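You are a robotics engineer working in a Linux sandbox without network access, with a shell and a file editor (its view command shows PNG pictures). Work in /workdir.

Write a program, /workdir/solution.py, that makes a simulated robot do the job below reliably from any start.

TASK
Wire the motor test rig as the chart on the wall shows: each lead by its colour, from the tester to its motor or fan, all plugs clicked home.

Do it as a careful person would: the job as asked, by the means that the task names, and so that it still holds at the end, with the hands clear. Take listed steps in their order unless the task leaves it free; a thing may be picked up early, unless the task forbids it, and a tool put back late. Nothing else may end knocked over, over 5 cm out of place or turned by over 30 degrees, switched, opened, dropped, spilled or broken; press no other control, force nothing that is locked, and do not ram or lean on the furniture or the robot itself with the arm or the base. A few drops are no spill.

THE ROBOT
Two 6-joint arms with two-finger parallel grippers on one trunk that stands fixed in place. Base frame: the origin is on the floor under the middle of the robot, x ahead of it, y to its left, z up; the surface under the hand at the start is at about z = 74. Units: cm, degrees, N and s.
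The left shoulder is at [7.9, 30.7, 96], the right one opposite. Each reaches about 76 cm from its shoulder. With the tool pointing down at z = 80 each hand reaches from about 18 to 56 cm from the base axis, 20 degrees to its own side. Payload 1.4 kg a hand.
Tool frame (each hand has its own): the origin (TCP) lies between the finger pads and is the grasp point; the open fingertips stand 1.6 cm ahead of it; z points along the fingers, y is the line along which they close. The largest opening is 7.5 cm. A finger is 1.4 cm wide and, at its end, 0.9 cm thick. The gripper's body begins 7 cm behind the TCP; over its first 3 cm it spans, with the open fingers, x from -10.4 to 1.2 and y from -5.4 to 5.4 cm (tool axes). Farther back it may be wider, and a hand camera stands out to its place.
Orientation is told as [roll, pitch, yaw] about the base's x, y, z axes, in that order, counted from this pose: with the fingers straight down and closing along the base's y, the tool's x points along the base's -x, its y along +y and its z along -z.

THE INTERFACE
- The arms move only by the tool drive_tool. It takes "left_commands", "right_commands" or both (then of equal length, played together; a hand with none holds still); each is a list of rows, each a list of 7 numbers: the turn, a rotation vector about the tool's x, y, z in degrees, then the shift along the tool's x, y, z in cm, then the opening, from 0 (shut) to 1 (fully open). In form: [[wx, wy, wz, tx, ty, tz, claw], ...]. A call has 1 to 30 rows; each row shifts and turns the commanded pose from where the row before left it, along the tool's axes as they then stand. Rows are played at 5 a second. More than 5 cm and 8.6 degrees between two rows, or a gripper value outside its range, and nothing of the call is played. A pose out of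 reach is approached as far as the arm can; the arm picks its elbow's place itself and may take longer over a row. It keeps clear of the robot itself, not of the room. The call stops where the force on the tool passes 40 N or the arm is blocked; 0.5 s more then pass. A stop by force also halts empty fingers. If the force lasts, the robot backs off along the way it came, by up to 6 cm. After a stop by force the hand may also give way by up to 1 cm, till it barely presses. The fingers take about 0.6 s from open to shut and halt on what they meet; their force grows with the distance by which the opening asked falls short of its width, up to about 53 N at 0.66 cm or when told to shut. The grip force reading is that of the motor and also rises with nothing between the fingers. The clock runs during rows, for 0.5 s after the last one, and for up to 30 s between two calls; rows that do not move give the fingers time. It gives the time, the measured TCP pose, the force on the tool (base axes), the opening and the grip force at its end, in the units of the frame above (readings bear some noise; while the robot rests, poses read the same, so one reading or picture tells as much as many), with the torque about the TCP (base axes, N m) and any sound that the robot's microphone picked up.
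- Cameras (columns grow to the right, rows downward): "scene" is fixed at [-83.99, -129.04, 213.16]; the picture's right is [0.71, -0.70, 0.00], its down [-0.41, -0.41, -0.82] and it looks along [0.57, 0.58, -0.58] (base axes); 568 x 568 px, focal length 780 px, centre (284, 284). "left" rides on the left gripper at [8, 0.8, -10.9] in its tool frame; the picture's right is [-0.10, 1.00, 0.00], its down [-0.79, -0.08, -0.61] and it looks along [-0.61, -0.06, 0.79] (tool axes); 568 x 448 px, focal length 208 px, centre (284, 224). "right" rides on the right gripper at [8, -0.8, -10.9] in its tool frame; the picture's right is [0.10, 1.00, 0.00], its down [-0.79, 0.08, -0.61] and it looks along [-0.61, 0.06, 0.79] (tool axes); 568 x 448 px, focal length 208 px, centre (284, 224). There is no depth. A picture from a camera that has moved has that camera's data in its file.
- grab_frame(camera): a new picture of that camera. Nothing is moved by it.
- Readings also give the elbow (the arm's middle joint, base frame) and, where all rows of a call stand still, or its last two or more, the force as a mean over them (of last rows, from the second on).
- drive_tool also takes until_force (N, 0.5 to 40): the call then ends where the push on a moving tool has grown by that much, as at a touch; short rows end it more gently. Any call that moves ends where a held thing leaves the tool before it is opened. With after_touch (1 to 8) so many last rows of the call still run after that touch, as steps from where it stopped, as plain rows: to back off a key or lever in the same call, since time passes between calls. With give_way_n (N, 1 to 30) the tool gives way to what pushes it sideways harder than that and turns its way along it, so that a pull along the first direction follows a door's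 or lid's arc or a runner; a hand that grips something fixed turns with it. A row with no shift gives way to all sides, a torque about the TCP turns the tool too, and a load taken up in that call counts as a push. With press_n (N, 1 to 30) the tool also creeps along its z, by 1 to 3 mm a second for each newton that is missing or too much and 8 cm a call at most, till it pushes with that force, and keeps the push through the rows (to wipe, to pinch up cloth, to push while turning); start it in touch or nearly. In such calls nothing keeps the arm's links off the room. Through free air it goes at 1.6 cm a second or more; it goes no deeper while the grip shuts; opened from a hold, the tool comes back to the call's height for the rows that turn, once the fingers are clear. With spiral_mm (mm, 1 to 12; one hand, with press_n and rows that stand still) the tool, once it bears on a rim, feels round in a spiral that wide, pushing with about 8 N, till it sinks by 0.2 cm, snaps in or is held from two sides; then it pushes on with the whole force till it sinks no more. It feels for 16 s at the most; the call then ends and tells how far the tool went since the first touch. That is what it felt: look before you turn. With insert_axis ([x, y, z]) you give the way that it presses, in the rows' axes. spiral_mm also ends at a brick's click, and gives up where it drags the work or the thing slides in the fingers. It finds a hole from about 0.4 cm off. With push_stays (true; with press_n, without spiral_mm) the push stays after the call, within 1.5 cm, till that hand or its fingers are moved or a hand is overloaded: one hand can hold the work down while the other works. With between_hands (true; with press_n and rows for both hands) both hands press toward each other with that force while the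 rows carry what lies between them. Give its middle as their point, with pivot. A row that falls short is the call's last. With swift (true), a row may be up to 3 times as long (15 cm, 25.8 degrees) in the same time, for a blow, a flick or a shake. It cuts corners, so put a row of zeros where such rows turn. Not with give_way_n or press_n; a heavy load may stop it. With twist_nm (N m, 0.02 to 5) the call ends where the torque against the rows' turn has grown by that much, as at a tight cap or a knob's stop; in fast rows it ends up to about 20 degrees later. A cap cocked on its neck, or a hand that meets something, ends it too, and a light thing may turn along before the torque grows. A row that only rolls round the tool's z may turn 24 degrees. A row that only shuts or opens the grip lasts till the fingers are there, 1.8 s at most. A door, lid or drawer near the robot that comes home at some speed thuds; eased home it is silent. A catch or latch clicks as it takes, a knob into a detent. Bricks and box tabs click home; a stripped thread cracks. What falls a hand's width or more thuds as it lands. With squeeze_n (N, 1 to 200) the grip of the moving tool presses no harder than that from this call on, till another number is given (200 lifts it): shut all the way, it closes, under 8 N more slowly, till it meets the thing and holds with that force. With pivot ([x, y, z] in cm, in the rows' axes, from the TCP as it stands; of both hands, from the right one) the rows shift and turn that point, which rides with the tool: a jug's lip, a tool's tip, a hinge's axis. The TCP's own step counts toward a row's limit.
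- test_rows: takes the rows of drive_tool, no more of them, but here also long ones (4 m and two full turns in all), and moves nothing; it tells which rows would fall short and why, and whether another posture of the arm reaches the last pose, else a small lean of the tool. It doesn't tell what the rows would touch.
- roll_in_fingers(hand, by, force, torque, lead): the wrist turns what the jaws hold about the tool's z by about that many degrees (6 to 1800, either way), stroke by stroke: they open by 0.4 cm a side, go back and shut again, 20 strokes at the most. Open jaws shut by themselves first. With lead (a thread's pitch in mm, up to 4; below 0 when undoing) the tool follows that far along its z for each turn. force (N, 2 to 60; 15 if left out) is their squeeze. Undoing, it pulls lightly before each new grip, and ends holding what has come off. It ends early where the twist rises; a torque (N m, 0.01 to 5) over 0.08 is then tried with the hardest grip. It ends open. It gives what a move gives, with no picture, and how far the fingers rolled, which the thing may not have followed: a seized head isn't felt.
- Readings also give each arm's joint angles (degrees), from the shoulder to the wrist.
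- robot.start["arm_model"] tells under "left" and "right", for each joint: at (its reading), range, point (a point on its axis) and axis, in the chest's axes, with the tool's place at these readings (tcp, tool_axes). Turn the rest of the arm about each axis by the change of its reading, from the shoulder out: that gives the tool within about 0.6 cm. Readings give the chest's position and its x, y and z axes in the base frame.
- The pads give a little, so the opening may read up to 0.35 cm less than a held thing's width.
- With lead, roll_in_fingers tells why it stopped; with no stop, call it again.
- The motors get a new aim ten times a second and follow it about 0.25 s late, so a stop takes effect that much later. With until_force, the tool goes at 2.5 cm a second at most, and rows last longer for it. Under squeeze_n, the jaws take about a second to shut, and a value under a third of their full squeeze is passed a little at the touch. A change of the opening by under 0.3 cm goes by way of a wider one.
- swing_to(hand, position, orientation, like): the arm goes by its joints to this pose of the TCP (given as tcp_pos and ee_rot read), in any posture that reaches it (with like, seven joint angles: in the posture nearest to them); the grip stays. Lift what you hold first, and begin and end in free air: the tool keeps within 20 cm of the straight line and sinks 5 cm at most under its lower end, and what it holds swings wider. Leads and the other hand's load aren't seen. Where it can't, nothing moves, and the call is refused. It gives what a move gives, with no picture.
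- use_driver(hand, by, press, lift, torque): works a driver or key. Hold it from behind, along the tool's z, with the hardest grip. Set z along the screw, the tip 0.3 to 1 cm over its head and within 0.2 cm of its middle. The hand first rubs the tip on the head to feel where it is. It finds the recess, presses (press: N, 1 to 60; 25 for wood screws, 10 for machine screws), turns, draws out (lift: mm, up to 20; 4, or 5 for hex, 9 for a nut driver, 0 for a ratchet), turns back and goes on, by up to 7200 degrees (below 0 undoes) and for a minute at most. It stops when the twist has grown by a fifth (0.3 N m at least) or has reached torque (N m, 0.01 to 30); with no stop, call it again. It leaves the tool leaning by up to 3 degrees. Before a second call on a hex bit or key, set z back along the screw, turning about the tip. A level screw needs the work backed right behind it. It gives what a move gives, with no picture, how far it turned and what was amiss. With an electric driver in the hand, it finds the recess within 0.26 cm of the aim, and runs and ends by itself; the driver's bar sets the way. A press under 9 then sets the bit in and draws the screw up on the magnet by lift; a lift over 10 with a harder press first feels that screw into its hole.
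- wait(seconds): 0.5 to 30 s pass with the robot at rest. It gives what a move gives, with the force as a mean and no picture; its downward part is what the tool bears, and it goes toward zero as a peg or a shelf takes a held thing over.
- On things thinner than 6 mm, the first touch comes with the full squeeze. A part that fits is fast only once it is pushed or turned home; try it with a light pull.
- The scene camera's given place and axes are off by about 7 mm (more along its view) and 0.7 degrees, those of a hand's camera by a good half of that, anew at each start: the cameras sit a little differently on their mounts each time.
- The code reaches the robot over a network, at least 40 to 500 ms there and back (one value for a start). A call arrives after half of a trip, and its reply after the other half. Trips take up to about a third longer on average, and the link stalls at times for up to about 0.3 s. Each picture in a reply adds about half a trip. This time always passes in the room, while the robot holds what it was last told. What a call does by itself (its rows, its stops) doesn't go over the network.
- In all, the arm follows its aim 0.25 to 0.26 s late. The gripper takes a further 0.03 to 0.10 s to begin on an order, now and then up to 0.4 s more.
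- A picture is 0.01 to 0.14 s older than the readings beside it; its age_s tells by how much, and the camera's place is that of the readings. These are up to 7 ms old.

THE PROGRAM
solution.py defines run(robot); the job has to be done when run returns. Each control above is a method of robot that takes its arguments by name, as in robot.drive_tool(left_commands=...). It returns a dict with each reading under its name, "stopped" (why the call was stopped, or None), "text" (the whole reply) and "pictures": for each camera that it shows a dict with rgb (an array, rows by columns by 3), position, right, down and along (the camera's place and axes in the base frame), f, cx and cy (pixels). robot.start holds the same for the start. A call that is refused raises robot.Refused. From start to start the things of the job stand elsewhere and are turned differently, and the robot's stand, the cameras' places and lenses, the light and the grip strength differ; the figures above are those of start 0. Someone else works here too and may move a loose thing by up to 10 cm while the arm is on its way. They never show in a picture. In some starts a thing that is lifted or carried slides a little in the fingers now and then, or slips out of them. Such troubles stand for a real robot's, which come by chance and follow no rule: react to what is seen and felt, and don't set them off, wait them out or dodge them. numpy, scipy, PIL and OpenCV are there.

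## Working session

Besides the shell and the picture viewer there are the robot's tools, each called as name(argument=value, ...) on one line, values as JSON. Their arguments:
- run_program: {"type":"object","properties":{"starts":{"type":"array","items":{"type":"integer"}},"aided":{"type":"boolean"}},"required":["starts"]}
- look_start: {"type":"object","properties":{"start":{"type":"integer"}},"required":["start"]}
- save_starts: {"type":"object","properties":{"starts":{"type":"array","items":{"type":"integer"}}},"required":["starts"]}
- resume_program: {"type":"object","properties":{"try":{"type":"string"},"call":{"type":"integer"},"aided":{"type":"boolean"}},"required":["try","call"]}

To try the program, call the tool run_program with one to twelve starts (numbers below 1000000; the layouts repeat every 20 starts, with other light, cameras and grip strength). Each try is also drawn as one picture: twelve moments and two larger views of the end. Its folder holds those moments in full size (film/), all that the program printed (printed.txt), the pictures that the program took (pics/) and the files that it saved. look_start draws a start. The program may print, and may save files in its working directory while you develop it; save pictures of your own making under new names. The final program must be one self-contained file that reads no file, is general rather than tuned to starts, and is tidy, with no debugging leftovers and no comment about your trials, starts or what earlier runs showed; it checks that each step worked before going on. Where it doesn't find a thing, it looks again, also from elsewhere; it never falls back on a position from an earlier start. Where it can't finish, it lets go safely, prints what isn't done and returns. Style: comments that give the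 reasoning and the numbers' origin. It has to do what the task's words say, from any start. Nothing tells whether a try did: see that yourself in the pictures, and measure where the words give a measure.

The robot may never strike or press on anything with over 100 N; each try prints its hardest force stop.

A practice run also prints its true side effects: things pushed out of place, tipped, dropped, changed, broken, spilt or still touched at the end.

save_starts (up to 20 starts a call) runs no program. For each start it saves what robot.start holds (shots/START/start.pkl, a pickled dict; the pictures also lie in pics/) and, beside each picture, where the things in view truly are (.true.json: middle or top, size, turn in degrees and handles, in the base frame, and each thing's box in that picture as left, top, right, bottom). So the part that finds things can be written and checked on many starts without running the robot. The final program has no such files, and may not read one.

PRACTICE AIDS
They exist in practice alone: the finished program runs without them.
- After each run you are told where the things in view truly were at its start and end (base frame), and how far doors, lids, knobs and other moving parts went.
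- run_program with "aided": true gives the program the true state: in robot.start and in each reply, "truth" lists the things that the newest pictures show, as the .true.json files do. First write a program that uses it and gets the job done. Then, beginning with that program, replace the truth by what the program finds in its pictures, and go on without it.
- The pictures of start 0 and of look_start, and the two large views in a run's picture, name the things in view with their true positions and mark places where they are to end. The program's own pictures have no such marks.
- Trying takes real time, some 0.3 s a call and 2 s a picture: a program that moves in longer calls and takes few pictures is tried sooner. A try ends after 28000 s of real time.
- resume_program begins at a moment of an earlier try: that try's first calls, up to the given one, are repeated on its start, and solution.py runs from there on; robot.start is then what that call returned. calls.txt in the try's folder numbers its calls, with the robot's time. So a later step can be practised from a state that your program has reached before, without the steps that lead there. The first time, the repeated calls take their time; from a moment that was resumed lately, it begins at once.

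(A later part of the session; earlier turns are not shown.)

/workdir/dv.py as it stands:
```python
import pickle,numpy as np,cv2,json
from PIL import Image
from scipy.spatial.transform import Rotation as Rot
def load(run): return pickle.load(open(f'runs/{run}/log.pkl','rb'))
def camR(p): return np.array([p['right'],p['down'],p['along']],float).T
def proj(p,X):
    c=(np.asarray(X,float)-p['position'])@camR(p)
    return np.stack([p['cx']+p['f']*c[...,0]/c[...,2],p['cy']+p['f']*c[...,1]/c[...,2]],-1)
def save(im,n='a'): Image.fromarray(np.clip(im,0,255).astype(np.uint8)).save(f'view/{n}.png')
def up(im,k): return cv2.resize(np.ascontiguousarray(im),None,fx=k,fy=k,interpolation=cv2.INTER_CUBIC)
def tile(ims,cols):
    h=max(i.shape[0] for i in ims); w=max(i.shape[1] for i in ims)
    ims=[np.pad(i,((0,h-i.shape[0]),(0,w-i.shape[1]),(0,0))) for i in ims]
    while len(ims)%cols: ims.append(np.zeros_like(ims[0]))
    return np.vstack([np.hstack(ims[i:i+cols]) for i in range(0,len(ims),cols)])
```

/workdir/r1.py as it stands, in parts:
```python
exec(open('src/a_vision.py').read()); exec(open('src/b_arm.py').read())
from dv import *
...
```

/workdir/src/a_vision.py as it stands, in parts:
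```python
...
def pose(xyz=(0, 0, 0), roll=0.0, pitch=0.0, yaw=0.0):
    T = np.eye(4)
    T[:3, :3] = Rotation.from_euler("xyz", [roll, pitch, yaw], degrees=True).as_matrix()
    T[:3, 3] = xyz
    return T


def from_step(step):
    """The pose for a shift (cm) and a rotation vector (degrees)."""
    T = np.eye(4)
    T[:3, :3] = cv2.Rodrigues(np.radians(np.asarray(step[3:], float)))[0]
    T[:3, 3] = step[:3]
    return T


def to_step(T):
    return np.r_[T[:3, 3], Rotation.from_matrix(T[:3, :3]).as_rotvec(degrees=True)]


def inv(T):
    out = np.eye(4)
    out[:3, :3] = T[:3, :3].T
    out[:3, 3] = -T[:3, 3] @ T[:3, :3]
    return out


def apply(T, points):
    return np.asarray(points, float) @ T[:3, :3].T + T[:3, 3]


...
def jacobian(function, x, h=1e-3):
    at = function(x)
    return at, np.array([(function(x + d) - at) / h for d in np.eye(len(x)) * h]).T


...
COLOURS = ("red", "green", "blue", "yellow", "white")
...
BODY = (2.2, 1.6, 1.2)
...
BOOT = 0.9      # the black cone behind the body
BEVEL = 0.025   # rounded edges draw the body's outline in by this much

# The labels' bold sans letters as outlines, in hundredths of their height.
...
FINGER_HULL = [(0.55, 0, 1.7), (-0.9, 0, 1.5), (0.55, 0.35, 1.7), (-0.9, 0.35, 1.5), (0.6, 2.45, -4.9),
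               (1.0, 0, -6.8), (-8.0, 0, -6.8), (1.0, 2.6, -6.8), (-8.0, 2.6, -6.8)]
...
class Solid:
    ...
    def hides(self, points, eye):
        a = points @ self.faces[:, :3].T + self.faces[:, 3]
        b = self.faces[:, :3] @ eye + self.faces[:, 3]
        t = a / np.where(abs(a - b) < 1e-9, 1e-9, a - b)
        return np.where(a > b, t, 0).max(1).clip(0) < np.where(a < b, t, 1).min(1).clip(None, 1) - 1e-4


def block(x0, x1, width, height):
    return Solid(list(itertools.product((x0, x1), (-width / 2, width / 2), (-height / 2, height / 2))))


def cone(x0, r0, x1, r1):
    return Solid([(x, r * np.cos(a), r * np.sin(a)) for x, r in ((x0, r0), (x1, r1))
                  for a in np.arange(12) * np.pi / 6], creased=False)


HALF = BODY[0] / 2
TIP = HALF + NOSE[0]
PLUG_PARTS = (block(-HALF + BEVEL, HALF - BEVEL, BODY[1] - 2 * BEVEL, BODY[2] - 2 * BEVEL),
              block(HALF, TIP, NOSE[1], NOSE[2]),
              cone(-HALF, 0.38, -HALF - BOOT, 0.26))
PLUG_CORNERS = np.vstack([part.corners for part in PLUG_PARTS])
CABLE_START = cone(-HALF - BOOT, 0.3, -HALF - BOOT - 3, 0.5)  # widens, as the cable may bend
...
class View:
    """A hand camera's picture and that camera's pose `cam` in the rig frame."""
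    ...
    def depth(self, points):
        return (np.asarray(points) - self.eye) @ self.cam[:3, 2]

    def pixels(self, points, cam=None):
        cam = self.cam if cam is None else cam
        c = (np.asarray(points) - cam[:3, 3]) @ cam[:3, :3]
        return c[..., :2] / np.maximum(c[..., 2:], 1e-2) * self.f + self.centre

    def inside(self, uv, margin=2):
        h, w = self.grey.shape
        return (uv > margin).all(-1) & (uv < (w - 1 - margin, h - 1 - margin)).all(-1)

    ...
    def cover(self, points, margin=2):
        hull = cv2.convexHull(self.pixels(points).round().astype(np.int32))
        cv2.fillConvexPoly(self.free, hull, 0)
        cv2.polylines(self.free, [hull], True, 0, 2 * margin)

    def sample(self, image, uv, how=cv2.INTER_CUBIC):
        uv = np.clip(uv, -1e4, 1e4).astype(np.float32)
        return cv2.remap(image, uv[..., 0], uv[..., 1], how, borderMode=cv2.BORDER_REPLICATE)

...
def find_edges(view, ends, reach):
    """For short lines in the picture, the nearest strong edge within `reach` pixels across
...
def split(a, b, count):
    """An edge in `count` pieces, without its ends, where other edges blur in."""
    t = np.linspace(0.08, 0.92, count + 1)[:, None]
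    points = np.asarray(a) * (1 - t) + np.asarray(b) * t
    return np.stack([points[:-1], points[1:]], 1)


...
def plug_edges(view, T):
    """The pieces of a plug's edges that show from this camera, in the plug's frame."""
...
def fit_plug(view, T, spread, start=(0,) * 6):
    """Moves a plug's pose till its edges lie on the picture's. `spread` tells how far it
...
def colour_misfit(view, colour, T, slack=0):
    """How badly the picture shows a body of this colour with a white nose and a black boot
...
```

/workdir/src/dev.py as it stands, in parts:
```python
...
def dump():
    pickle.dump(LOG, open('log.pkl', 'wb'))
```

```bash
cd /workdir && cut -c1-600 runs/009_start1/printed.txt
```

```text
-50 0 0
38   0  0  0  0  0  0  0
34   1  1  2  2  1  1  1
30   3  3  3  3  3  3  3
26   4  4  4  4  4  4  3
22   4  4  4  4  4  4  4
-50 0 8
38   0  0  0  0  0  0  0
34   3  3  0  0  3  3  3
30   3  3  3  3  3  3  3
26   3  3  3  3  3  3  3
22   3  3  3  3  4  4  3
-50 35 0
38   0  0  0  0  0  0  0
34   0  0  0  0  0  0  0
30   1  1  1  1  3  1  0
26   3  3  3  3  3  3  3
22   4  4  4  4  4  4  4
-50 35 8
38   0  0  0  0  0  0  0
34   0  0  0  0  0  0  0
30   3  3  3  3  3  3  0
26   3  3  3  3  3  3  1
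22   4  4  4  4  4  4  4
-50 -35 0
38   0  0  0  0  0  0  0
34   0  0  0  0  0  0  0
30   1  1  1  1  1  1  3
26   4  4  4  4  3  3  3
22   4  4  4  4  4  4  4
-50 -35 8
38   0  0  0  0  0  0  0
34   0  0  0  0  0  0  0
30   3  3  3  3  3  3  3
26   3  3  3  3  3  3  3
22   4  4  4  4  4  4  4
-15 0 0
38   0  0  0  0  0  0  0
34   0  0  0  0  0  0  0
30   0  0  0  0  0  0  0
26   5  5  5  5  5  5  5
22   5  5  5  5  3  3  5
-15 0 8
38   0  0  0  0  0  0  0
34   0  0  0  0  0  0  0
30   0  0  0  0  0  0  0
26   0  0  0  0  0  0  0
22   0  0  0  0  3  3  0
(0, 'every row is in reach', {'stopped': None, 'every row is in reach': '', 'truth': [{'name': 'red lead', 'centre': [28.4, -16.9, 74.3], 'corners': [[21.5, -19.8, 74.2], [23.3, -22.6, 74.2], [37.2, -14.1, 74.6], [34.4, -9.8, 74.6]], 'top_z': 74.6}, {'name': 'red plug', 'centre': [35.8, -8.8, 74.6], 'size': [1.6, 1.2, 3.9], 'yaw': -57.0, 'tilt': 90, 'foot_top_z': [74.0, 75.2]}, {'name': 'red plug', 'centre': [38.7, -13.2, 74.6], 'size': [1.6, 1.2, 3.9], 'yaw': -57.0, 'tilt': 90, 'foot_top_z': [74.0, 75.2]}, {'name': 'green lead', 'centre': [33.8, 22.2, 74.4], 'corners': [[26.9, 20.9, 74.2], [2
(1, "right hand would fall short: row 1, 2 (row 1: the arm would meet the robot's body; short by 0.4 cm and 1.0 degrees; another posture of the arm reaches the last pose)", {'stopped': None, 'right hand would fall short': "row 1, 2 (row 1: the arm would meet the robot's body; short by 0.4 cm and 1.0 degrees; another posture of the arm reaches the last pose)", 'truth': [{'name': 'red lead', 'centre': [28.4, -16.9, 74.3], 'corners': [[21.5, -19.8, 74.2], [23.3, -22.6, 74.2], [37.2, -14.1, 74.6], [34.4, -9.8, 74.6]], 'top_z': 74.6}, {'name': 'red plug', 'centre': [35.8, -8.8, 74.6], 'size': [1.6,
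(2, "right hand would fall short: row 2 (row 2: the arm would meet the robot's body; short by 8.2 cm and 1.0 degrees; another posture of the arm reaches the last pose)", {'stopped': None, 'right hand would fall short': "row 2 (row 2: the arm would meet the robot's body; short by 8.2 cm and 1.0 degrees; another posture of the arm reaches the last pose)", 'truth': [{'name': 'red lead', 'centre': [28.4, -16.9, 74.3], 'corners': [[21.5, -19.8, 74.2], [23.3, -22.6, 74.2], [37.2, -14.1, 74.6], [34.4, -9.8, 74.6]], 'top_z': 74.6}, {'name': 'red plug', 'centre': [35.8, -8.8, 74.6], 'size': [1.6, 1.2, 
(3, "right hand would fall short: row 1, 2 (row 1: the arm would meet the robot's body; short by 5.4 cm and 6.0 degrees; no clear posture reaches the last pose from here; it does with the tool turned by [-19.0, 0.0, -23.0] degrees about the base axes)", {'stopped': None, 'right hand would fall short': "row 1, 2 (row 1: the arm would meet the robot's body; short by 5.4 cm and 6.0 degrees; no clear posture reaches the last pose from here; it does with the tool turned by [-19.0, 0.0, -23.0] degrees about the base axes)", 'truth': [{'name': 'red lead', 'centre': [28.4, -16.9, 74.3], 'corners': [[2
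(4, "right hand would fall short: row 1, 2 (row 1: the arm would meet the robot's body; short by 6.1 cm and 7.0 degrees; no clear posture reaches the last pose from here)", {'stopped': None, 'right hand would fall short': "row 1, 2 (row 1: the arm would meet the robot's body; short by 6.1 cm and 7.0 degrees; no clear posture reaches the last pose from here)", 'truth': [{'name': 'red lead', 'centre': [28.4, -16.9, 74.3], 'corners': [[21.5, -19.8, 74.2], [23.3, -22.6, 74.2], [37.2, -14.1, 74.6], [34.4, -9.8, 74.6]], 'top_z': 74.6}, {'name': 'red plug', 'centre': [35.8, -8.8, 74.6], 'size': [1.6,
(5, "right hand would fall short: row 2 (row 2: the arm would meet the robot's body; short by 2.6 cm and 0.0 degrees; no clear posture reaches the last pose from here; it does with the tool turned by [0.0, 15.0, 0.0] degrees about the base axes)", {'stopped': None, 'right hand would fall short': "row 2 (row 2: the arm would meet the robot's body; short by 2.6 cm and 0.0 degrees; no clear posture reaches the last pose from here; it does with the tool turned by [0.0, 15.0, 0.0] degrees about the base axes)", 'truth': [{'name': 'red lead', 'centre': [28.4, -16.9, 74.3], 'corners': [[21.5, -19.8, 
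```

```bash
cd /workdir && cat > c1.py <<'E'
exec(open('src/a_vision.py').read()); exec(open('src/b_arm.py').read())
from dv import *
import glob
np.set_printoptions(suppress=True,linewidth=200,precision=2)
RIG=pose((50.75,1.25,78.0))
data=[]
for run in ('005_start1','007_start1','008_start1'):
    L=load(run)
    for side in ('left','right'):
        pics=sorted(glob.glob(f'runs/{run}/pics/*_{side}.png'))[1:]
        G=[l for l in L if l['name']=='grab_frame' and l['kw']['camera']==side]
        for f,g in zip(pics,G):
            if not g.get('located'): continue
            j=json.load(open(f[:-4]+'.json'))
            for t in g['r']['truth']:
                if 'plug' in t['name'] and t['tilt']==90 and t['centre'][2]==74.6:
                    T=inv(RIG)@pose(t['centre'],yaw=t['yaw']+90)@pose((-.05,0,0))
                    data.append((f,g['cam'],g['tool'],g['width'],t['name'].split()[0],T))
print(j.keys(),len(data))
pickle.dump(data,open('cal1.pkl','wb'))
E
python3 c1.py; cat > c2.py <<'E'
exec(open('src/a_vision.py').read()); exec(open('src/b_arm.py').read())
from dv import *
import sys
np.set_printoptions(suppress=True,linewidth=200,precision=2)
data=pickle.load(open('cal1.pkl','rb'))
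R=[]; ims=[]
for f,cam,tool,width,c,T in data:
    v=View(dict(rgb=np.array(Image.open(f).convert('RGB')),f=207.9,cx=284,cy=224),cam)
    for side in (1, -1): v.cover(apply(tool, (np.array(FINGER_HULL) + (0, width / 2, 0)) * (1, side, 1)))
    d=v.depth(T[:3,3]); uv=v.pixels(T[:3,3])
    if not(5<d<22) or not v.inside(uv,30) or not v.free[int(uv[1]),int(uv[0])]: continue
    m,uv=colour_misfit(v,c,T,6)
    if m>.5: continue
    T0=T.copy(); ray=np.r_[(uv-v.centre)/v.f,1]*d; T0[:3,3]=apply(cam,ray)
    T1,fit=fit_plug(v,T0,[.6,.6,.6,5,5,5]); T1,fit=fit_plug(v,T1,[.6,.6,.6,5,5,5])
    los=T[:3,3]-v.eye; dist=np.linalg.norm(los); los/=dist
    e=to_step(inv(T)@T1); el=np.degrees(np.arcsin(-los[2]))
    R.append((el,dist,(T1[:3,3]-T[:3,3])@los,*e,fit,COLOURS.index(c)))
R=np.array(R); print(len(R))
for lo,hi in ((0,13),(13,20),(20,30),(30,45),(45,90)):
    s=R[(R[:,0]>=lo)&(R[:,0]<hi)]
    if len(s): print(lo,hi,len(s),np.median(s,0),'\n        ',1.5*np.median(abs(s-np.median(s,0)),0))
E
python3 c2.py
```

```text
dict_keys(['position', 'right', 'down', 'along', 'f', 'cx', 'cy', 'age_s']) 1094
219
0 13 15 [ 8.86 17.86  0.48  0.38  0.24 -0.14  0.05 -2.84 -1.32  0.65  2.  ] 
         [4.14 3.88 0.26 0.24 0.27 0.04 1.59 0.69 2.34 0.04 0.  ]
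13 20 21 [16.02 16.31  0.51  0.36  0.45 -0.22  1.31 -2.79 -1.66  0.62  2.  ] 
         [1.51 2.89 0.31 0.22 0.24 0.08 0.77 1.6  0.45 0.05 1.5 ]
20 30 70 [24.53 16.84  0.39  0.23  0.11 -0.25 -0.67 -2.34 -0.32  0.61  2.  ] 
         [4.12 3.98 0.33 0.2  0.25 0.13 1.05 0.5  1.54 0.07 0.  ]
30 45 98 [35.49 16.43  0.33  0.03  0.13 -0.29 -2.32 -1.93 -0.43  0.64  2.  ] 
         [4.46 5.59 0.18 0.21 0.12 0.11 1.07 0.77 1.68 0.07 1.5 ]
45 90 15 [60.23 12.69  0.02 -0.08  0.2  -0.13 -1.38 -1.37  0.75  0.69  4.  ] 
         [3.39 0.38 0.03 0.01 0.02 0.03 0.42 0.35 0.08 0.06 0.  ]
```

```bash
cd /workdir && cat > c3.py <<'E'
exec(open('src/a_vision.py').read()); exec(open('src/b_arm.py').read())
from dv import *
np.set_printoptions(suppress=True,linewidth=200,precision=2)
data=pickle.load(open('cal1.pkl','rb'))
ims=[];k=0
for f,cam,tool,width,c,T in data:
    v=View(dict(rgb=np.array(Image.open(f).convert('RGB')),f=207.9,cx=284,cy=224),cam)
    for side in (1, -1): v.cover(apply(tool, (np.array(FINGER_HULL) + (0, width / 2, 0)) * (1, side, 1)))
    d=v.depth(T[:3,3]); uv=v.pixels(T[:3,3])
    if not(5<d<17) or not v.inside(uv,40) or not v.free[int(uv[1]),int(uv[0])]: continue
    m,uv=colour_misfit(v,c,T,6)
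    if m>.5: continue
    k+=1
    if k%9: continue
    T0=T.copy(); ray=np.r_[(uv-v.centre)/v.f,1]*d; T0[:3,3]=apply(cam,ray)
    for i in range(3):
        T1,fit=fit_plug(v,T0,[.6,.6,.6,.1,.1,1]); c1=apply(inv(cam),T1[:3,3]); T0=T1.copy(); T0[:3,3]=apply(cam,c1*d/c1[2])
    u,w=v.pixels(T0[:3,3]).astype(int); S=6
    im=up(np.clip(v.rgb[w-36:w+36,u-36:u+36]*1.5,0,255).astype(np.uint8),S)
    for p in v.pixels(apply(T0,plug_edges(v,T0).mean(1))):
        cv2.circle(im,tuple(((p-(u-36,w-36)+.5)*S).astype(int).tolist()),1,(0,255,0),-1)
    ims.append(im[::-1,::-1])
save(tile(ims[:16],4))
E
python3 c3.py
```

```text
(no output)
```

View /workdir/view/a.png

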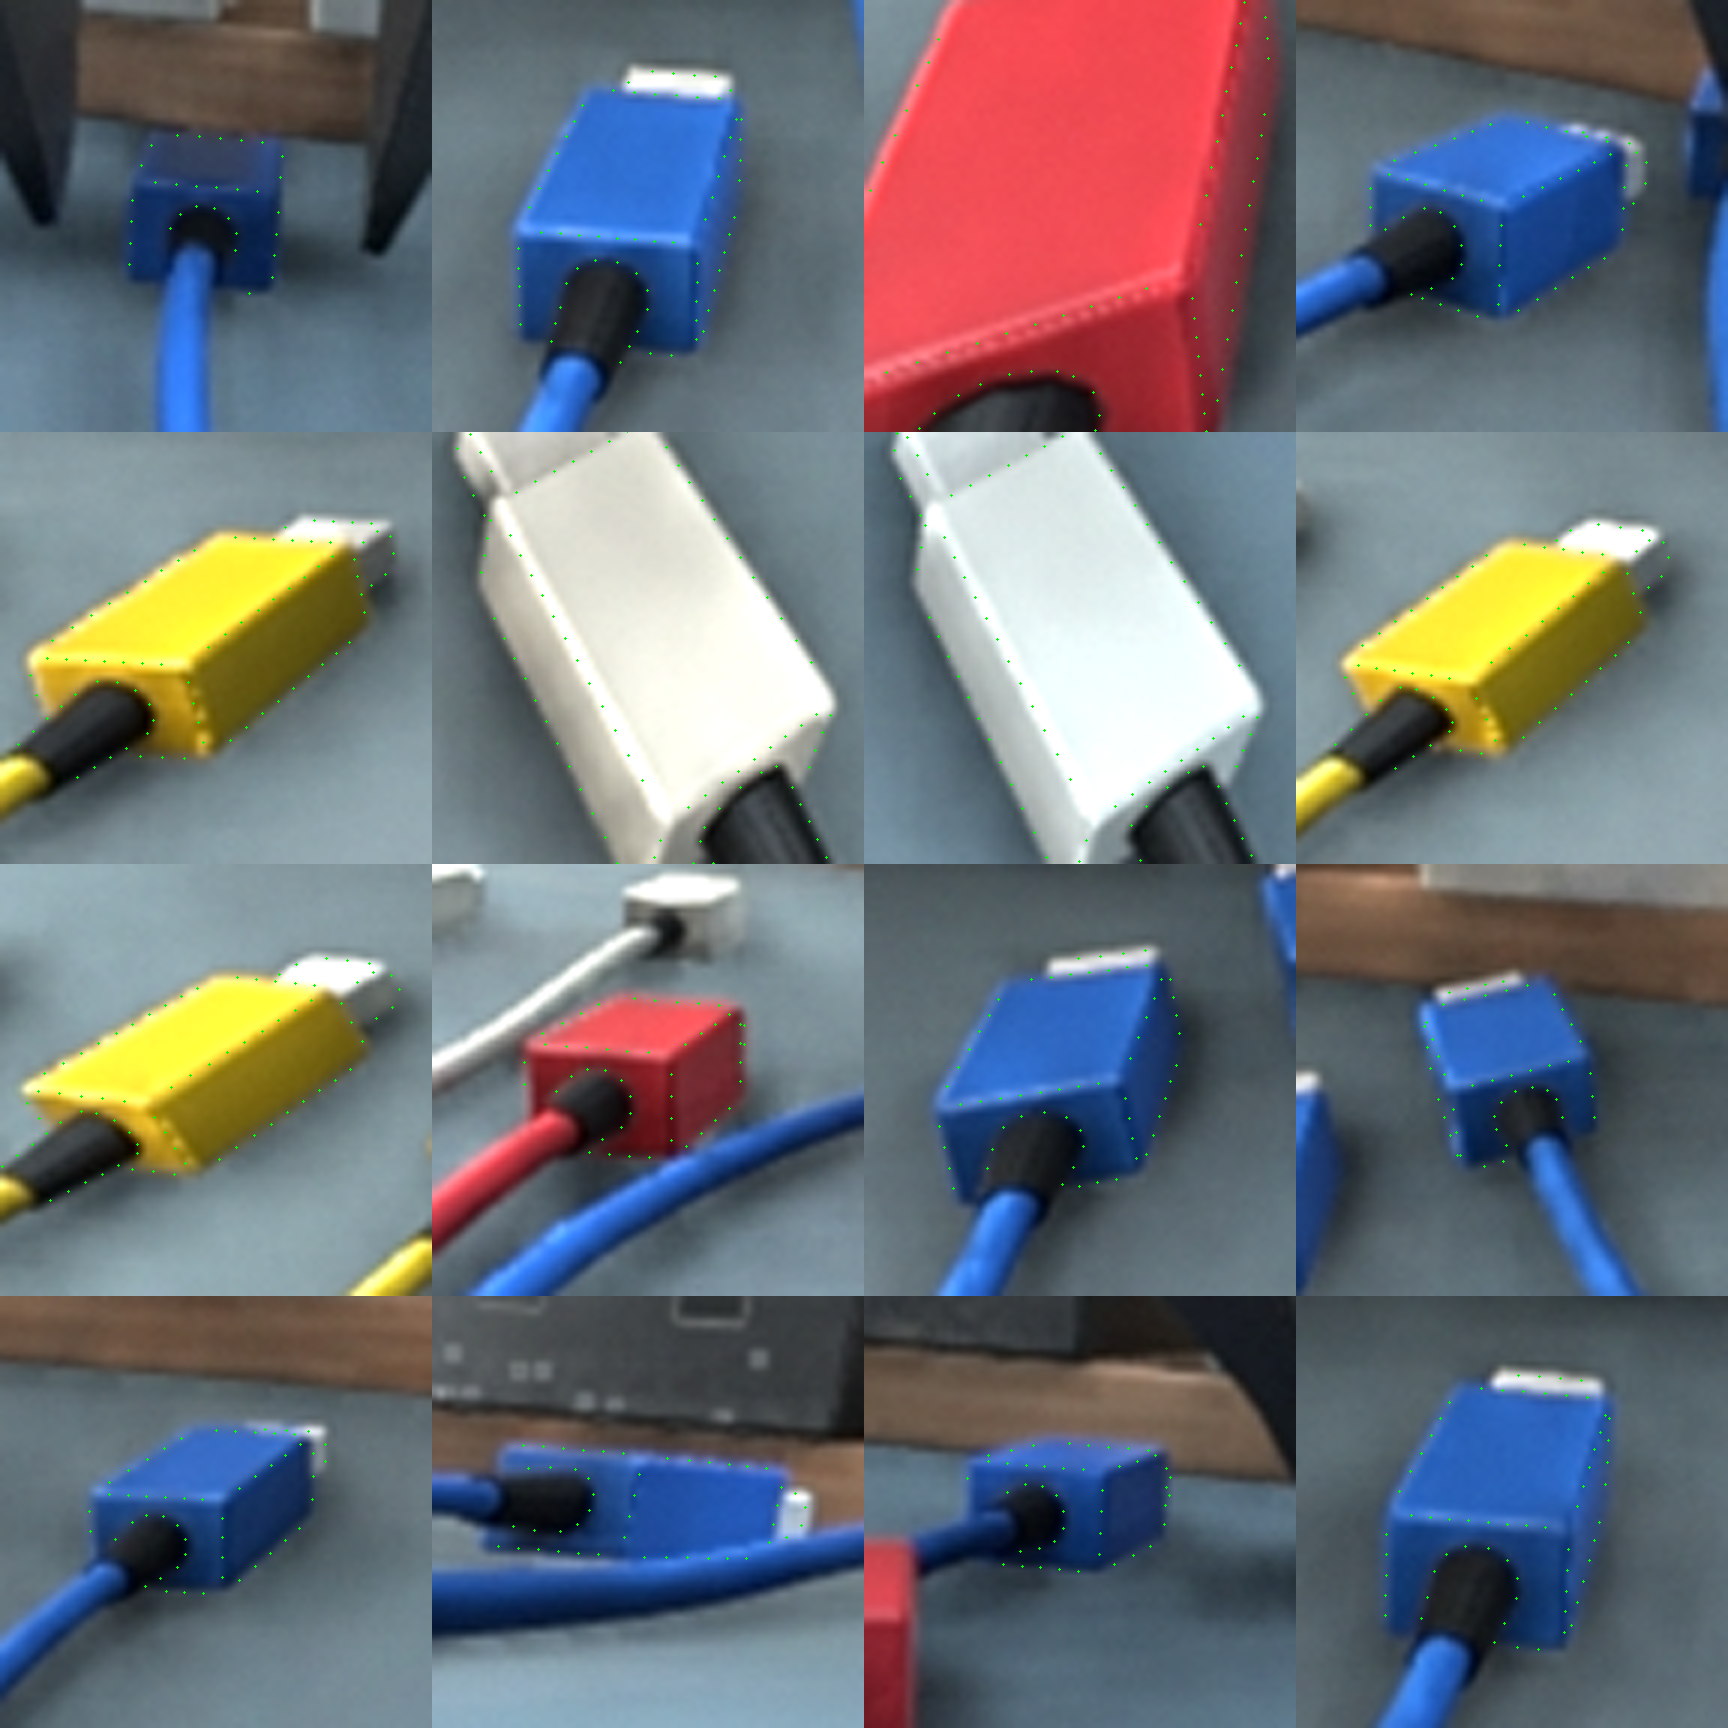

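```bash
cd /workdir && cat > c4.py <<'E'
exec(open('src/a_vision.py').read()); exec(open('src/b_arm.py').read())
from dv import *
from scipy.optimize import least_squares
np.set_printoptions(suppress=True,linewidth=200,precision=3)
data=pickle.load(open('cal1.pkl','rb'))
def model(view,T):
    eye, seen, D = apply(inv(T), view.eye), [], []
    for k,part in enumerate(PLUG_PARTS):
        facing = part.faces[:, :3] @ eye + part.faces[:, 3] > 0
        for a, b, i, j in part.edges:
            if facing[i] != facing[j] or (facing[i] and part.creased):
                length = np.linalg.norm(np.diff(view.pixels(apply(T, part.corners[[a, b]])), axis=0))
                if length <= 1.5: continue
                pieces=split(part.corners[a], part.corners[b], int(np.clip(round(length / 4), 1, 12)))
                for other in PLUG_PARTS + (CABLE_START,):
                    if other is not part:
                        pieces = pieces[~(other.hides(pieces[:, 0], eye) | other.hides(pieces[:, 1], eye))]
                n=part.faces[i,:3]+part.faces[j,:3]
                if facing[i]!=facing[j]:
                    m=np.cross(part.corners[a]-part.corners[b],part.corners[a]-eye); m/=np.linalg.norm(m); m*=np.sign(m@n)
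                else: m=n/np.linalg.norm(n)
                for p in pieces:
                    c=p.mean(0); d=np.zeros((11,3))
                    if k==0:
                        d[0,0]=c[0]/1.1; d[1,1]=c[1]/.8; d[2,2]=c[2]/.6; d[3]=m-n
                    if k==1:
                        d[4,0]=(c[0]-1.1)/.8; d[5,1]=c[1]/.55; d[6,2]=c[2]/.3; d[7]=m-n
                    if k==2:
                        t=(-1.1-c[0])/.9; rad=c*[0,1,1]/np.linalg.norm(c[1:]); d[8]=rad*(1-t); d[9]=rad*t; d[10,0]=-t
                    seen.append(p); D.append(d)
    return np.array(seen),np.array(D)
S=[]
for f,cam,tool,width,c,T in data:
    v=View(dict(rgb=np.array(Image.open(f).convert('RGB')),f=207.9,cx=284,cy=224),cam)
    for side in (1, -1): v.cover(apply(tool, (np.array(FINGER_HULL) + (0, width / 2, 0)) * (1, side, 1)))
    d=v.depth(T[:3,3]); uv=v.pixels(T[:3,3])
    if not(9<d<22) or not v.inside(uv,40) or not v.free[int(uv[1]),int(uv[0])]: continue
    m,uv=colour_misfit(v,c,T,6)
    if m>.5: continue
    T0=T.copy(); ray=np.r_[(uv-v.centre)/v.f,1]*d; T0[:3,3]=apply(cam,ray)
    for i in range(2):
        T1,fit=fit_plug(v,T0,[.6,.6,.6,.1,.1,1]); c1=apply(inv(cam),T1[:3,3]); T0=T1.copy(); T0[:3,3]=apply(cam,c1*d/c1[2])
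    if fit<.45: continue
    pieces,D=model(v,T0); mid=pieces.mean(1)
    uv,normal,clear=find_edges(v,v.pixels(apply(T0,pieces)),2)
    r,J=jacobian(lambda s:((v.pixels(apply(T0@from_step(s[:6]),mid+np.einsum('k,nkj->nj',s[6:],D)))-uv)*normal).sum(1),np.zeros(17))
    los=apply(inv(T0),v.eye); los/=np.linalg.norm(los)
    P=np.zeros((6,6)); P[:3,:3]=np.outer(los,los)/.03**2; P[3:,3:]=np.diag([1/.2**2,1/.2**2,1/1.5**2])
    S.append((r,J,clear,P,c))
print(len(S))
def solve(S,free):
    th=np.zeros(11); X=[np.zeros(6) for s in S]
    for it in range(8):
        H=np.diag([1/.1**2 if k in free else 1e9 for k in range(11)]); g=np.zeros(11); keep=[]
        for (r,J,clear,P,c),x in zip(S,X):
            e=r+J@np.r_[x,th]; w=clear/(1+(e/.6)**2)/.4**2
            A=J.T@(J*w[:,None]); b=J.T@(w*r); Ai=np.linalg.inv(A[:6,:6]+P)
            H+=A[6:,6:]-A[6:,:6]@Ai@A[:6,6:]; g+=b[6:]-A[6:,:6]@Ai@b[:6]; keep.append((Ai,A,b))
        th=-np.linalg.solve(H,g); X=[-Ai@(b[:6]+A[:6,6:]@th) for Ai,A,b in keep]
    e=np.concatenate([r+J@np.r_[x,th] for (r,J,*_),x in zip(S,X)])
    return th,np.median(abs(e))
print('len wid hei r | nose len wid hei r | boot r0 r1 len')
print(solve(S,range(11))); print(solve(S,[]))
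for c in COLOURS:
    s=[x for x in S if x[4]==c]
    if s: print(c,len(s),solve(s,range(11)))
E
python3 c4.py
```

```text
182
len wid hei r | nose len wid hei r | boot r0 r1 len
(array([ 0.014,  0.004, -0.031, -0.021,  0.043,  0.01 ,  0.017,  0.044, -0.01 ,  0.008, -0.062]), np.float64(0.24174476648786408))
(array([ 0.,  0., -0.,  0.,  0.,  0.,  0., -0., -0., -0., -0.]), np.float64(0.31942874809024013))
red 18 (array([ 0.031, -0.001, -0.044, -0.031,  0.012, -0.053, -0.036, -0.105, -0.013,  0.026,  0.003]), np.float64(0.272765325257903))
blue 114 (array([ 0.031,  0.004, -0.02 ,  0.026,  0.051,  0.018,  0.034,  0.066, -0.012,  0.   ,  0.   ]), np.float64(0.236546495326518))
yellow 21 (array([ 0.067,  0.076,  0.04 ,  0.213,  0.084,  0.06 ,  0.001,  0.108, -0.01 , -0.016, -0.002]), np.float64(0.19873625390540728))
white 29 (array([ 0.005,  0.007, -0.036, -0.048,  0.037,  0.009,  0.004,  0.045, -0.007,  0.012, -0.064]), np.float64(0.16788175712942174))
```

```bash
cd /workdir && python3 - <<'E'
import re
s=open('src/a_vision.py').read()
s=s.replace("BEVEL = 0.025   # rounded edges draw the body's outline in by this much\n","")
s=s.replace("PLUG_PARTS = (block(-HALF + BEVEL, HALF - BEVEL, BODY[1] - 2 * BEVEL, BODY[2] - 2 * BEVEL),","# The body's rounded edges draw its outline in, most where it meets its own shadow.\nPLUG_PARTS = (block(-HALF + 0.01, HALF - 0.01, BODY[1] - 0.04, BODY[2] - 0.1),")
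s=s.replace("cone(-HALF, 0.38, -HALF - BOOT, 0.26))","cone(-HALF, 0.37, -HALF - BOOT, 0.26))")
open('src/a_vision.py','w').write(s)
E
python3 c2.py; cat > c5.py <<'E'
exec(open('src/a_vision.py').read()); exec(open('src/b_arm.py').read())
from dv import *
import glob
ims=[]
for run,side,k in (('007_start1','right',1),('007_start1','left',1),('007_start1','right',-8),('006_start1','right',2)):
    L=load(run); pics=sorted(glob.glob(f'runs/{run}/pics/*_{side}.png'))[1:]
    G=[l for l in L if l['name']=='grab_frame' and l['kw']['camera']==side]
    g=G[k]; v=View(dict(rgb=np.array(Image.open(pics[k]).convert('RGB')),f=207.9,cx=284,cy=224),g['cam']); print(v.eye)
    for x in (9,11):
        y,z=np.meshgrid(np.arange(30,-30,-.1),np.arange(36,0,-.1))
        im=v.sample(v.rgb,v.pixels(np.stack([0*y+x,y,z],-1)))
        for zz in range(0,36,5): cv2.line(im,(0,360-zz*10),(20,360-zz*10),(255,0,255))
        for yy in range(-30,30,5): cv2.line(im,(300-yy*10,340),(300-yy*10,360),(255,0,255))
        ims.append(im)
save(tile(ims,2))
E
python3 c5.py
```

```text
220
0 13 15 [ 8.86 17.86  0.14  0.09  0.1  -0.11  0.88 -2.67 -0.51  0.62  2.  ] 
         [4.14 3.88 0.14 0.12 0.13 0.05 1.31 0.63 1.03 0.02 0.  ]
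13 20 21 [16.02 16.31  0.24  0.11  0.2  -0.11  0.67 -1.96 -0.19  0.6   2.  ] 
         [1.51 2.89 0.24 0.18 0.13 0.09 1.36 1.25 1.4  0.07 1.5 ]
20 30 70 [24.53 16.84  0.26  0.12  0.16 -0.2  -0.49 -1.56 -0.28  0.63  2.  ] 
         [4.12 3.98 0.28 0.19 0.21 0.11 1.45 0.6  0.85 0.05 0.  ]
30 45 99 [35.57 16.41  0.17 -0.03  0.15 -0.2  -1.54 -1.    0.02  0.64  2.  ] 
         [4.51 5.59 0.19 0.13 0.12 0.12 1.83 0.72 0.99 0.05 1.5 ]
45 90 15 [60.23 12.69  0.   -0.07  0.19 -0.12 -0.72 -0.86  0.63  0.68  4.  ] 
         [3.39 0.38 0.06 0.01 0.01 0.05 0.3  0.47 0.13 0.03 0.  ]
[-30.94338057 -14.04652993  21.73036183]
[-25.99964125  20.66166538  17.46675843]
[-16.12424764 -15.62580673   3.53535863]
[-23.88598726 -11.04911227  13.238671  ]
```

View /workdir/view/a.png

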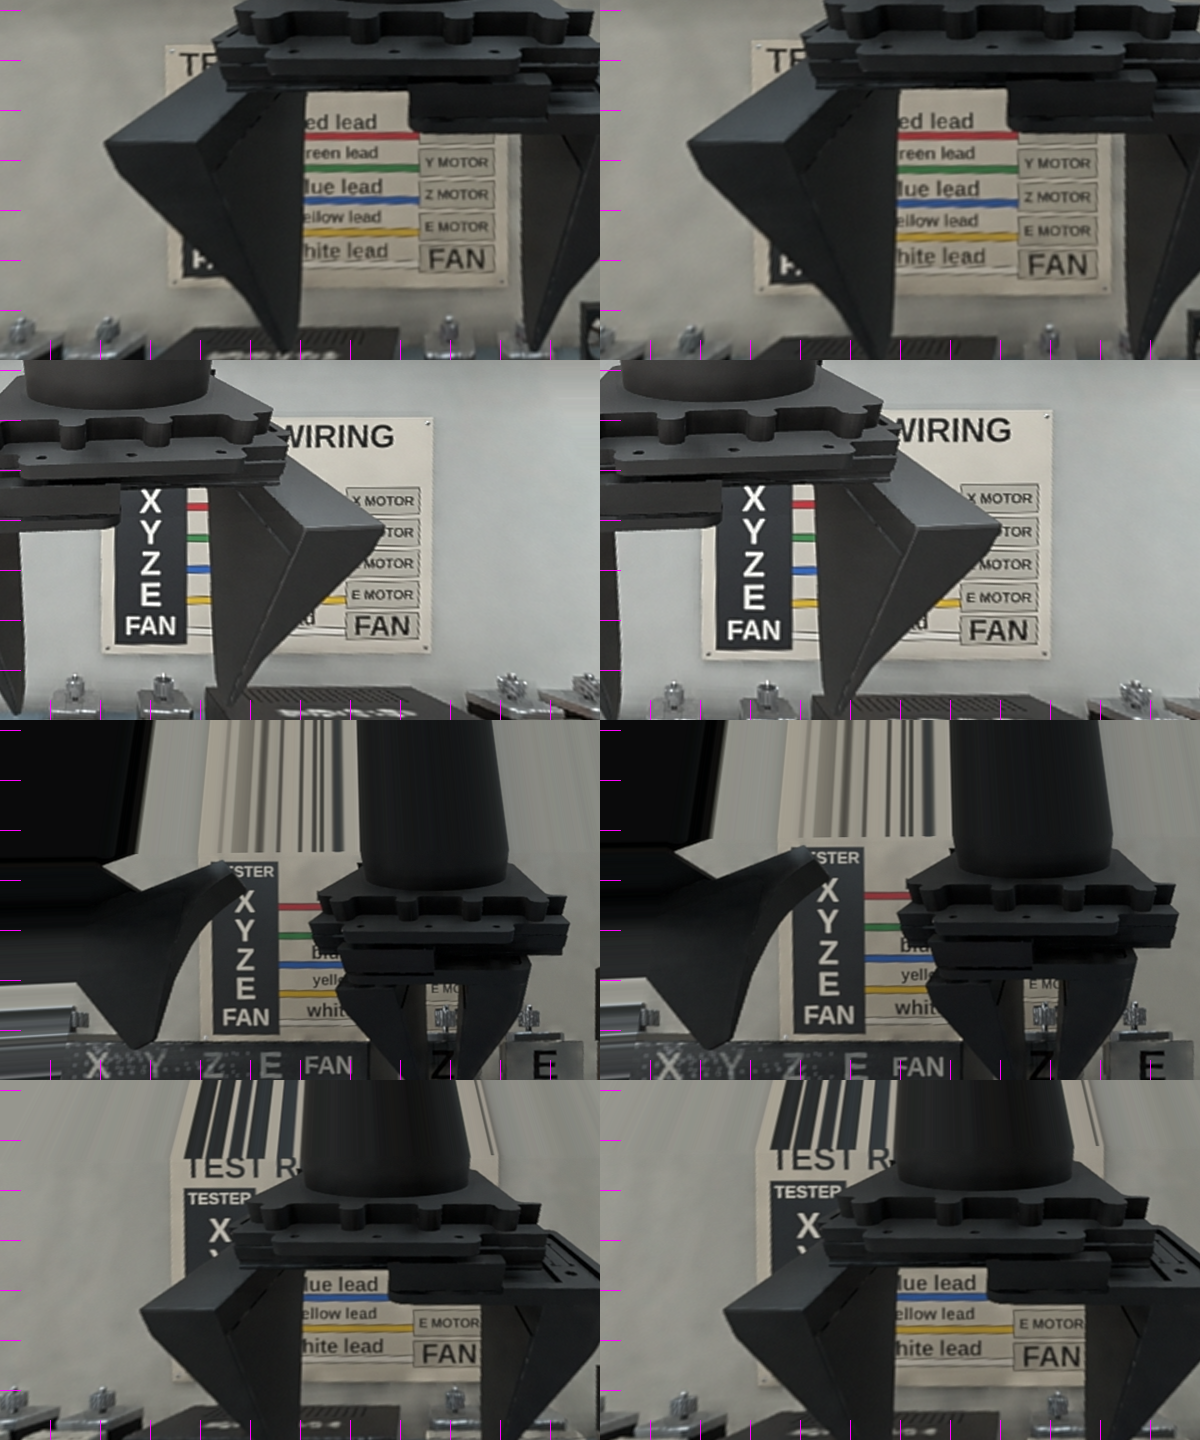

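```bash
cd /workdir && sed -e 's/d\[2,2\]=c\[2\]\/.6; d\[3\]=m-n/d[2,2]=(c[2]+.55)\/1.1; d[7,2]=(c[2]-.55)\/1.1; d[3]=(m-n)*(facing[i]==facing[j])/' -e 's/; d\[7\]=m-n//' c4.py | sed -e 's/len wid hei r | nose len wid hei r/len wid top crease | nose len wid hei BOTTOM/' > c4b.py && python3 c4b.py
cat > c6.py <<'E'
exec(open('src/a_vision.py').read()); exec(open('src/b_arm.py').read())
from dv import *
import glob
np.set_printoptions(suppress=True,linewidth=200,precision=2)
RIG=pose((50.75,1.25,78.05))
for run in ('005_start1','007_start1','008_start1'):
    L=load(run); side='right'; R=[]
    pics=sorted(glob.glob(f'runs/{run}/pics/*_{side}.png'))[1:]
    G=[l for l in L if l['name']=='grab_frame' and l['kw']['camera']==side]
    for f,g in zip(pics,G):
        if not g.get('located') or not 1.4<g['width']<1.55: continue
        v=View(dict(rgb=np.array(Image.open(f).convert('RGB')),f=207.9,cx=284,cy=224),g['cam'])
        held=g['args'][0][1]; T=g['cam']@inv(g['mount'])@held
        t=min((t for t in g['r']['truth'] if 'plug' in t['name']),key=lambda t:np.linalg.norm(apply(inv(RIG),t['centre'])-T[:3,3]))
        if t['centre'][2]<76 or t['centre'][0]>48.5: continue
        Tt=inv(RIG)@pose(t['centre'],pitch=90-t['tilt'],yaw=t['yaw']+90)@pose((-.05,0,0))
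        T1,fit=fit_plug(v,T,[.6,.2,.6,1,8,1]); T1,fit=fit_plug(v,T1,[.6,.2,.6,1,8,1])
        print(run,g['n'],t['name'],to_step(inv(Tt)@T1),round(fit,2),round(colour_misfit(v,t['name'].split()[0],T1)[0],2))
E
python3 c6.py
```

```text
184
len wid top crease | nose len wid hei BOTTOM | boot r0 r1 len
(array([ 0.009,  0.009,  0.001,  0.061,  0.035,  0.001,  0.005, -0.002, -0.002,  0.008, -0.057]), np.float64(0.23343456964894257))
(array([ 0.,  0., -0.,  0.,  0.,  0.,  0.,  0., -0., -0., -0.]), np.float64(0.265479829236405))
red 18 (array([ 0.024,  0.011, -0.006,  0.055,  0.026,  0.009,  0.007, -0.011, -0.009,  0.036,  0.004]), np.float64(0.2806172294158684))
blue 116 (array([ 0.006, -0.   , -0.001,  0.112,  0.039,  0.003,  0.013,  0.006, -0.006,  0.002,  0.   ]), np.float64(0.23407796484243626))
yellow 21 (array([-0.005,  0.011,  0.022,  0.135,  0.06 ,  0.023, -0.023, -0.012,  0.003, -0.019, -0.002]), np.float64(0.18169743151945802))
white 29 (array([ 0.002,  0.012,  0.001, -0.035,  0.024, -0.002, -0.012,  0.009,  0.002,  0.012, -0.062]), np.float64(0.16953074499885523))
005_start1 19 blue plug [-0.62 -0.04  0.05 -3.47 -1.26  0.59] 0.61 0.94
005_start1 21 blue plug [-0.39 -0.1   0.09 -0.06 -1.39  0.65] 0.59 0.67
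005_start1 23 blue plug [-0.3  -0.01  0.12  1.89 -1.27 -0.69] 0.56 0.64
005_start1 40 blue plug [-0.76 -0.    0.22 -0.38  0.96  1.01] 0.52 0.56
005_start1 93 red plug [ 0.37  0.23 -0.22 -0.71 -3.17  0.58] 0.62 0.7
005_start1 95 red plug [ 0.1  -0.01 -0.09  0.49 -1.93  0.58] 0.62 0.58
005_start1 97 red plug [ 0.02 -0.   -0.07 -0.06 -3.1   1.29] 0.61 0.56
005_start1 99 red plug [-0.15 -0.07  0.   -1.23 -3.52  1.28] 0.65 0.53
005_start1 102 red plug [-0.41 -0.07  0.08  0.58 -4.45  1.56] 0.64 0.56
005_start1 104 red plug [-0.53 -0.12  0.2  -0.44 -7.16  1.05] 0.56 0.67
005_start1 106 red plug [-0.66 -0.07  0.26 -0.43 -8.54  0.17] 0.53 0.71
005_start1 108 red plug [ -0.54  -0.08   0.4   -1.53 -10.44   0.97] 0.44 0.83
005_start1 110 red plug [ -0.61  -0.08   0.43  -0.59 -13.18   1.74] 0.41 0.83
005_start1 112 red plug [ -0.29  -0.09   0.43   0.02 -15.83   0.65] 0.43 0.87
005_start1 114 red plug [ -0.85  -0.1    0.54   0.35 -16.49   2.11] 0.43 0.81
007_start1 43 blue plug [ 0.25  0.03 -0.05  0.78 -2.59  0.89] 0.56 1.03
007_start1 45 blue plug [ 0.06  0.05  0.04 -0.19 -2.77  1.04] 0.56 0.86
007_start1 47 blue plug [-0.01  0.06  0.02 -0.12 -2.09  0.62] 0.58 0.72
007_start1 49 blue plug [ 0.23  0.02 -0.05  0.87 -3.2   0.98] 0.63 0.75
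008_start1 18 blue plug [-0.35  0.06  0.05  0.6  -1.8   0.63] 0.56 1.07
008_start1 20 blue plug [-0.02  0.05  0.06  0.21 -1.38  1.12] 0.55 0.98
008_start1 22 blue plug [-0.08  0.04  0.   -0.01 -1.83  0.24] 0.56 0.97
008_start1 24 blue plug [ 0.05  0.04 -0.11  0.37  5.34  0.99] 0.6 0.82
008_start1 55 blue plug [-0.32  0.03 -0.07  0.32  4.39  1.57] 0.6 0.77
008_start1 57 blue plug [-0.17  0.1   0.03 -0.27 -1.95  1.42] 0.58 0.65
008_start1 59 blue plug [ 0.24  0.07  0.06  0.67 -3.05  1.04] 0.57 0.64
008_start1 61 blue plug [-0.05 -0.    0.09  0.86 -4.23  1.65] 0.55 0.63
008_start1 78 red plug [ 0.48  0.21 -0.07 -0.23 -2.46 -0.43] 0.58 0.88
008_start1 80 red plug [-0.05 -0.   -0.   -0.1  -2.86  0.21] 0.56 0.91
008_start1 82 red plug [-0.06 -0.03 -0.02  0.41 -2.45  0.12] 0.57 0.83
008_start1 84 red plug [ 0.11 -0.05 -0.18  1.28  6.2  -0.75] 0.59 0.69
```

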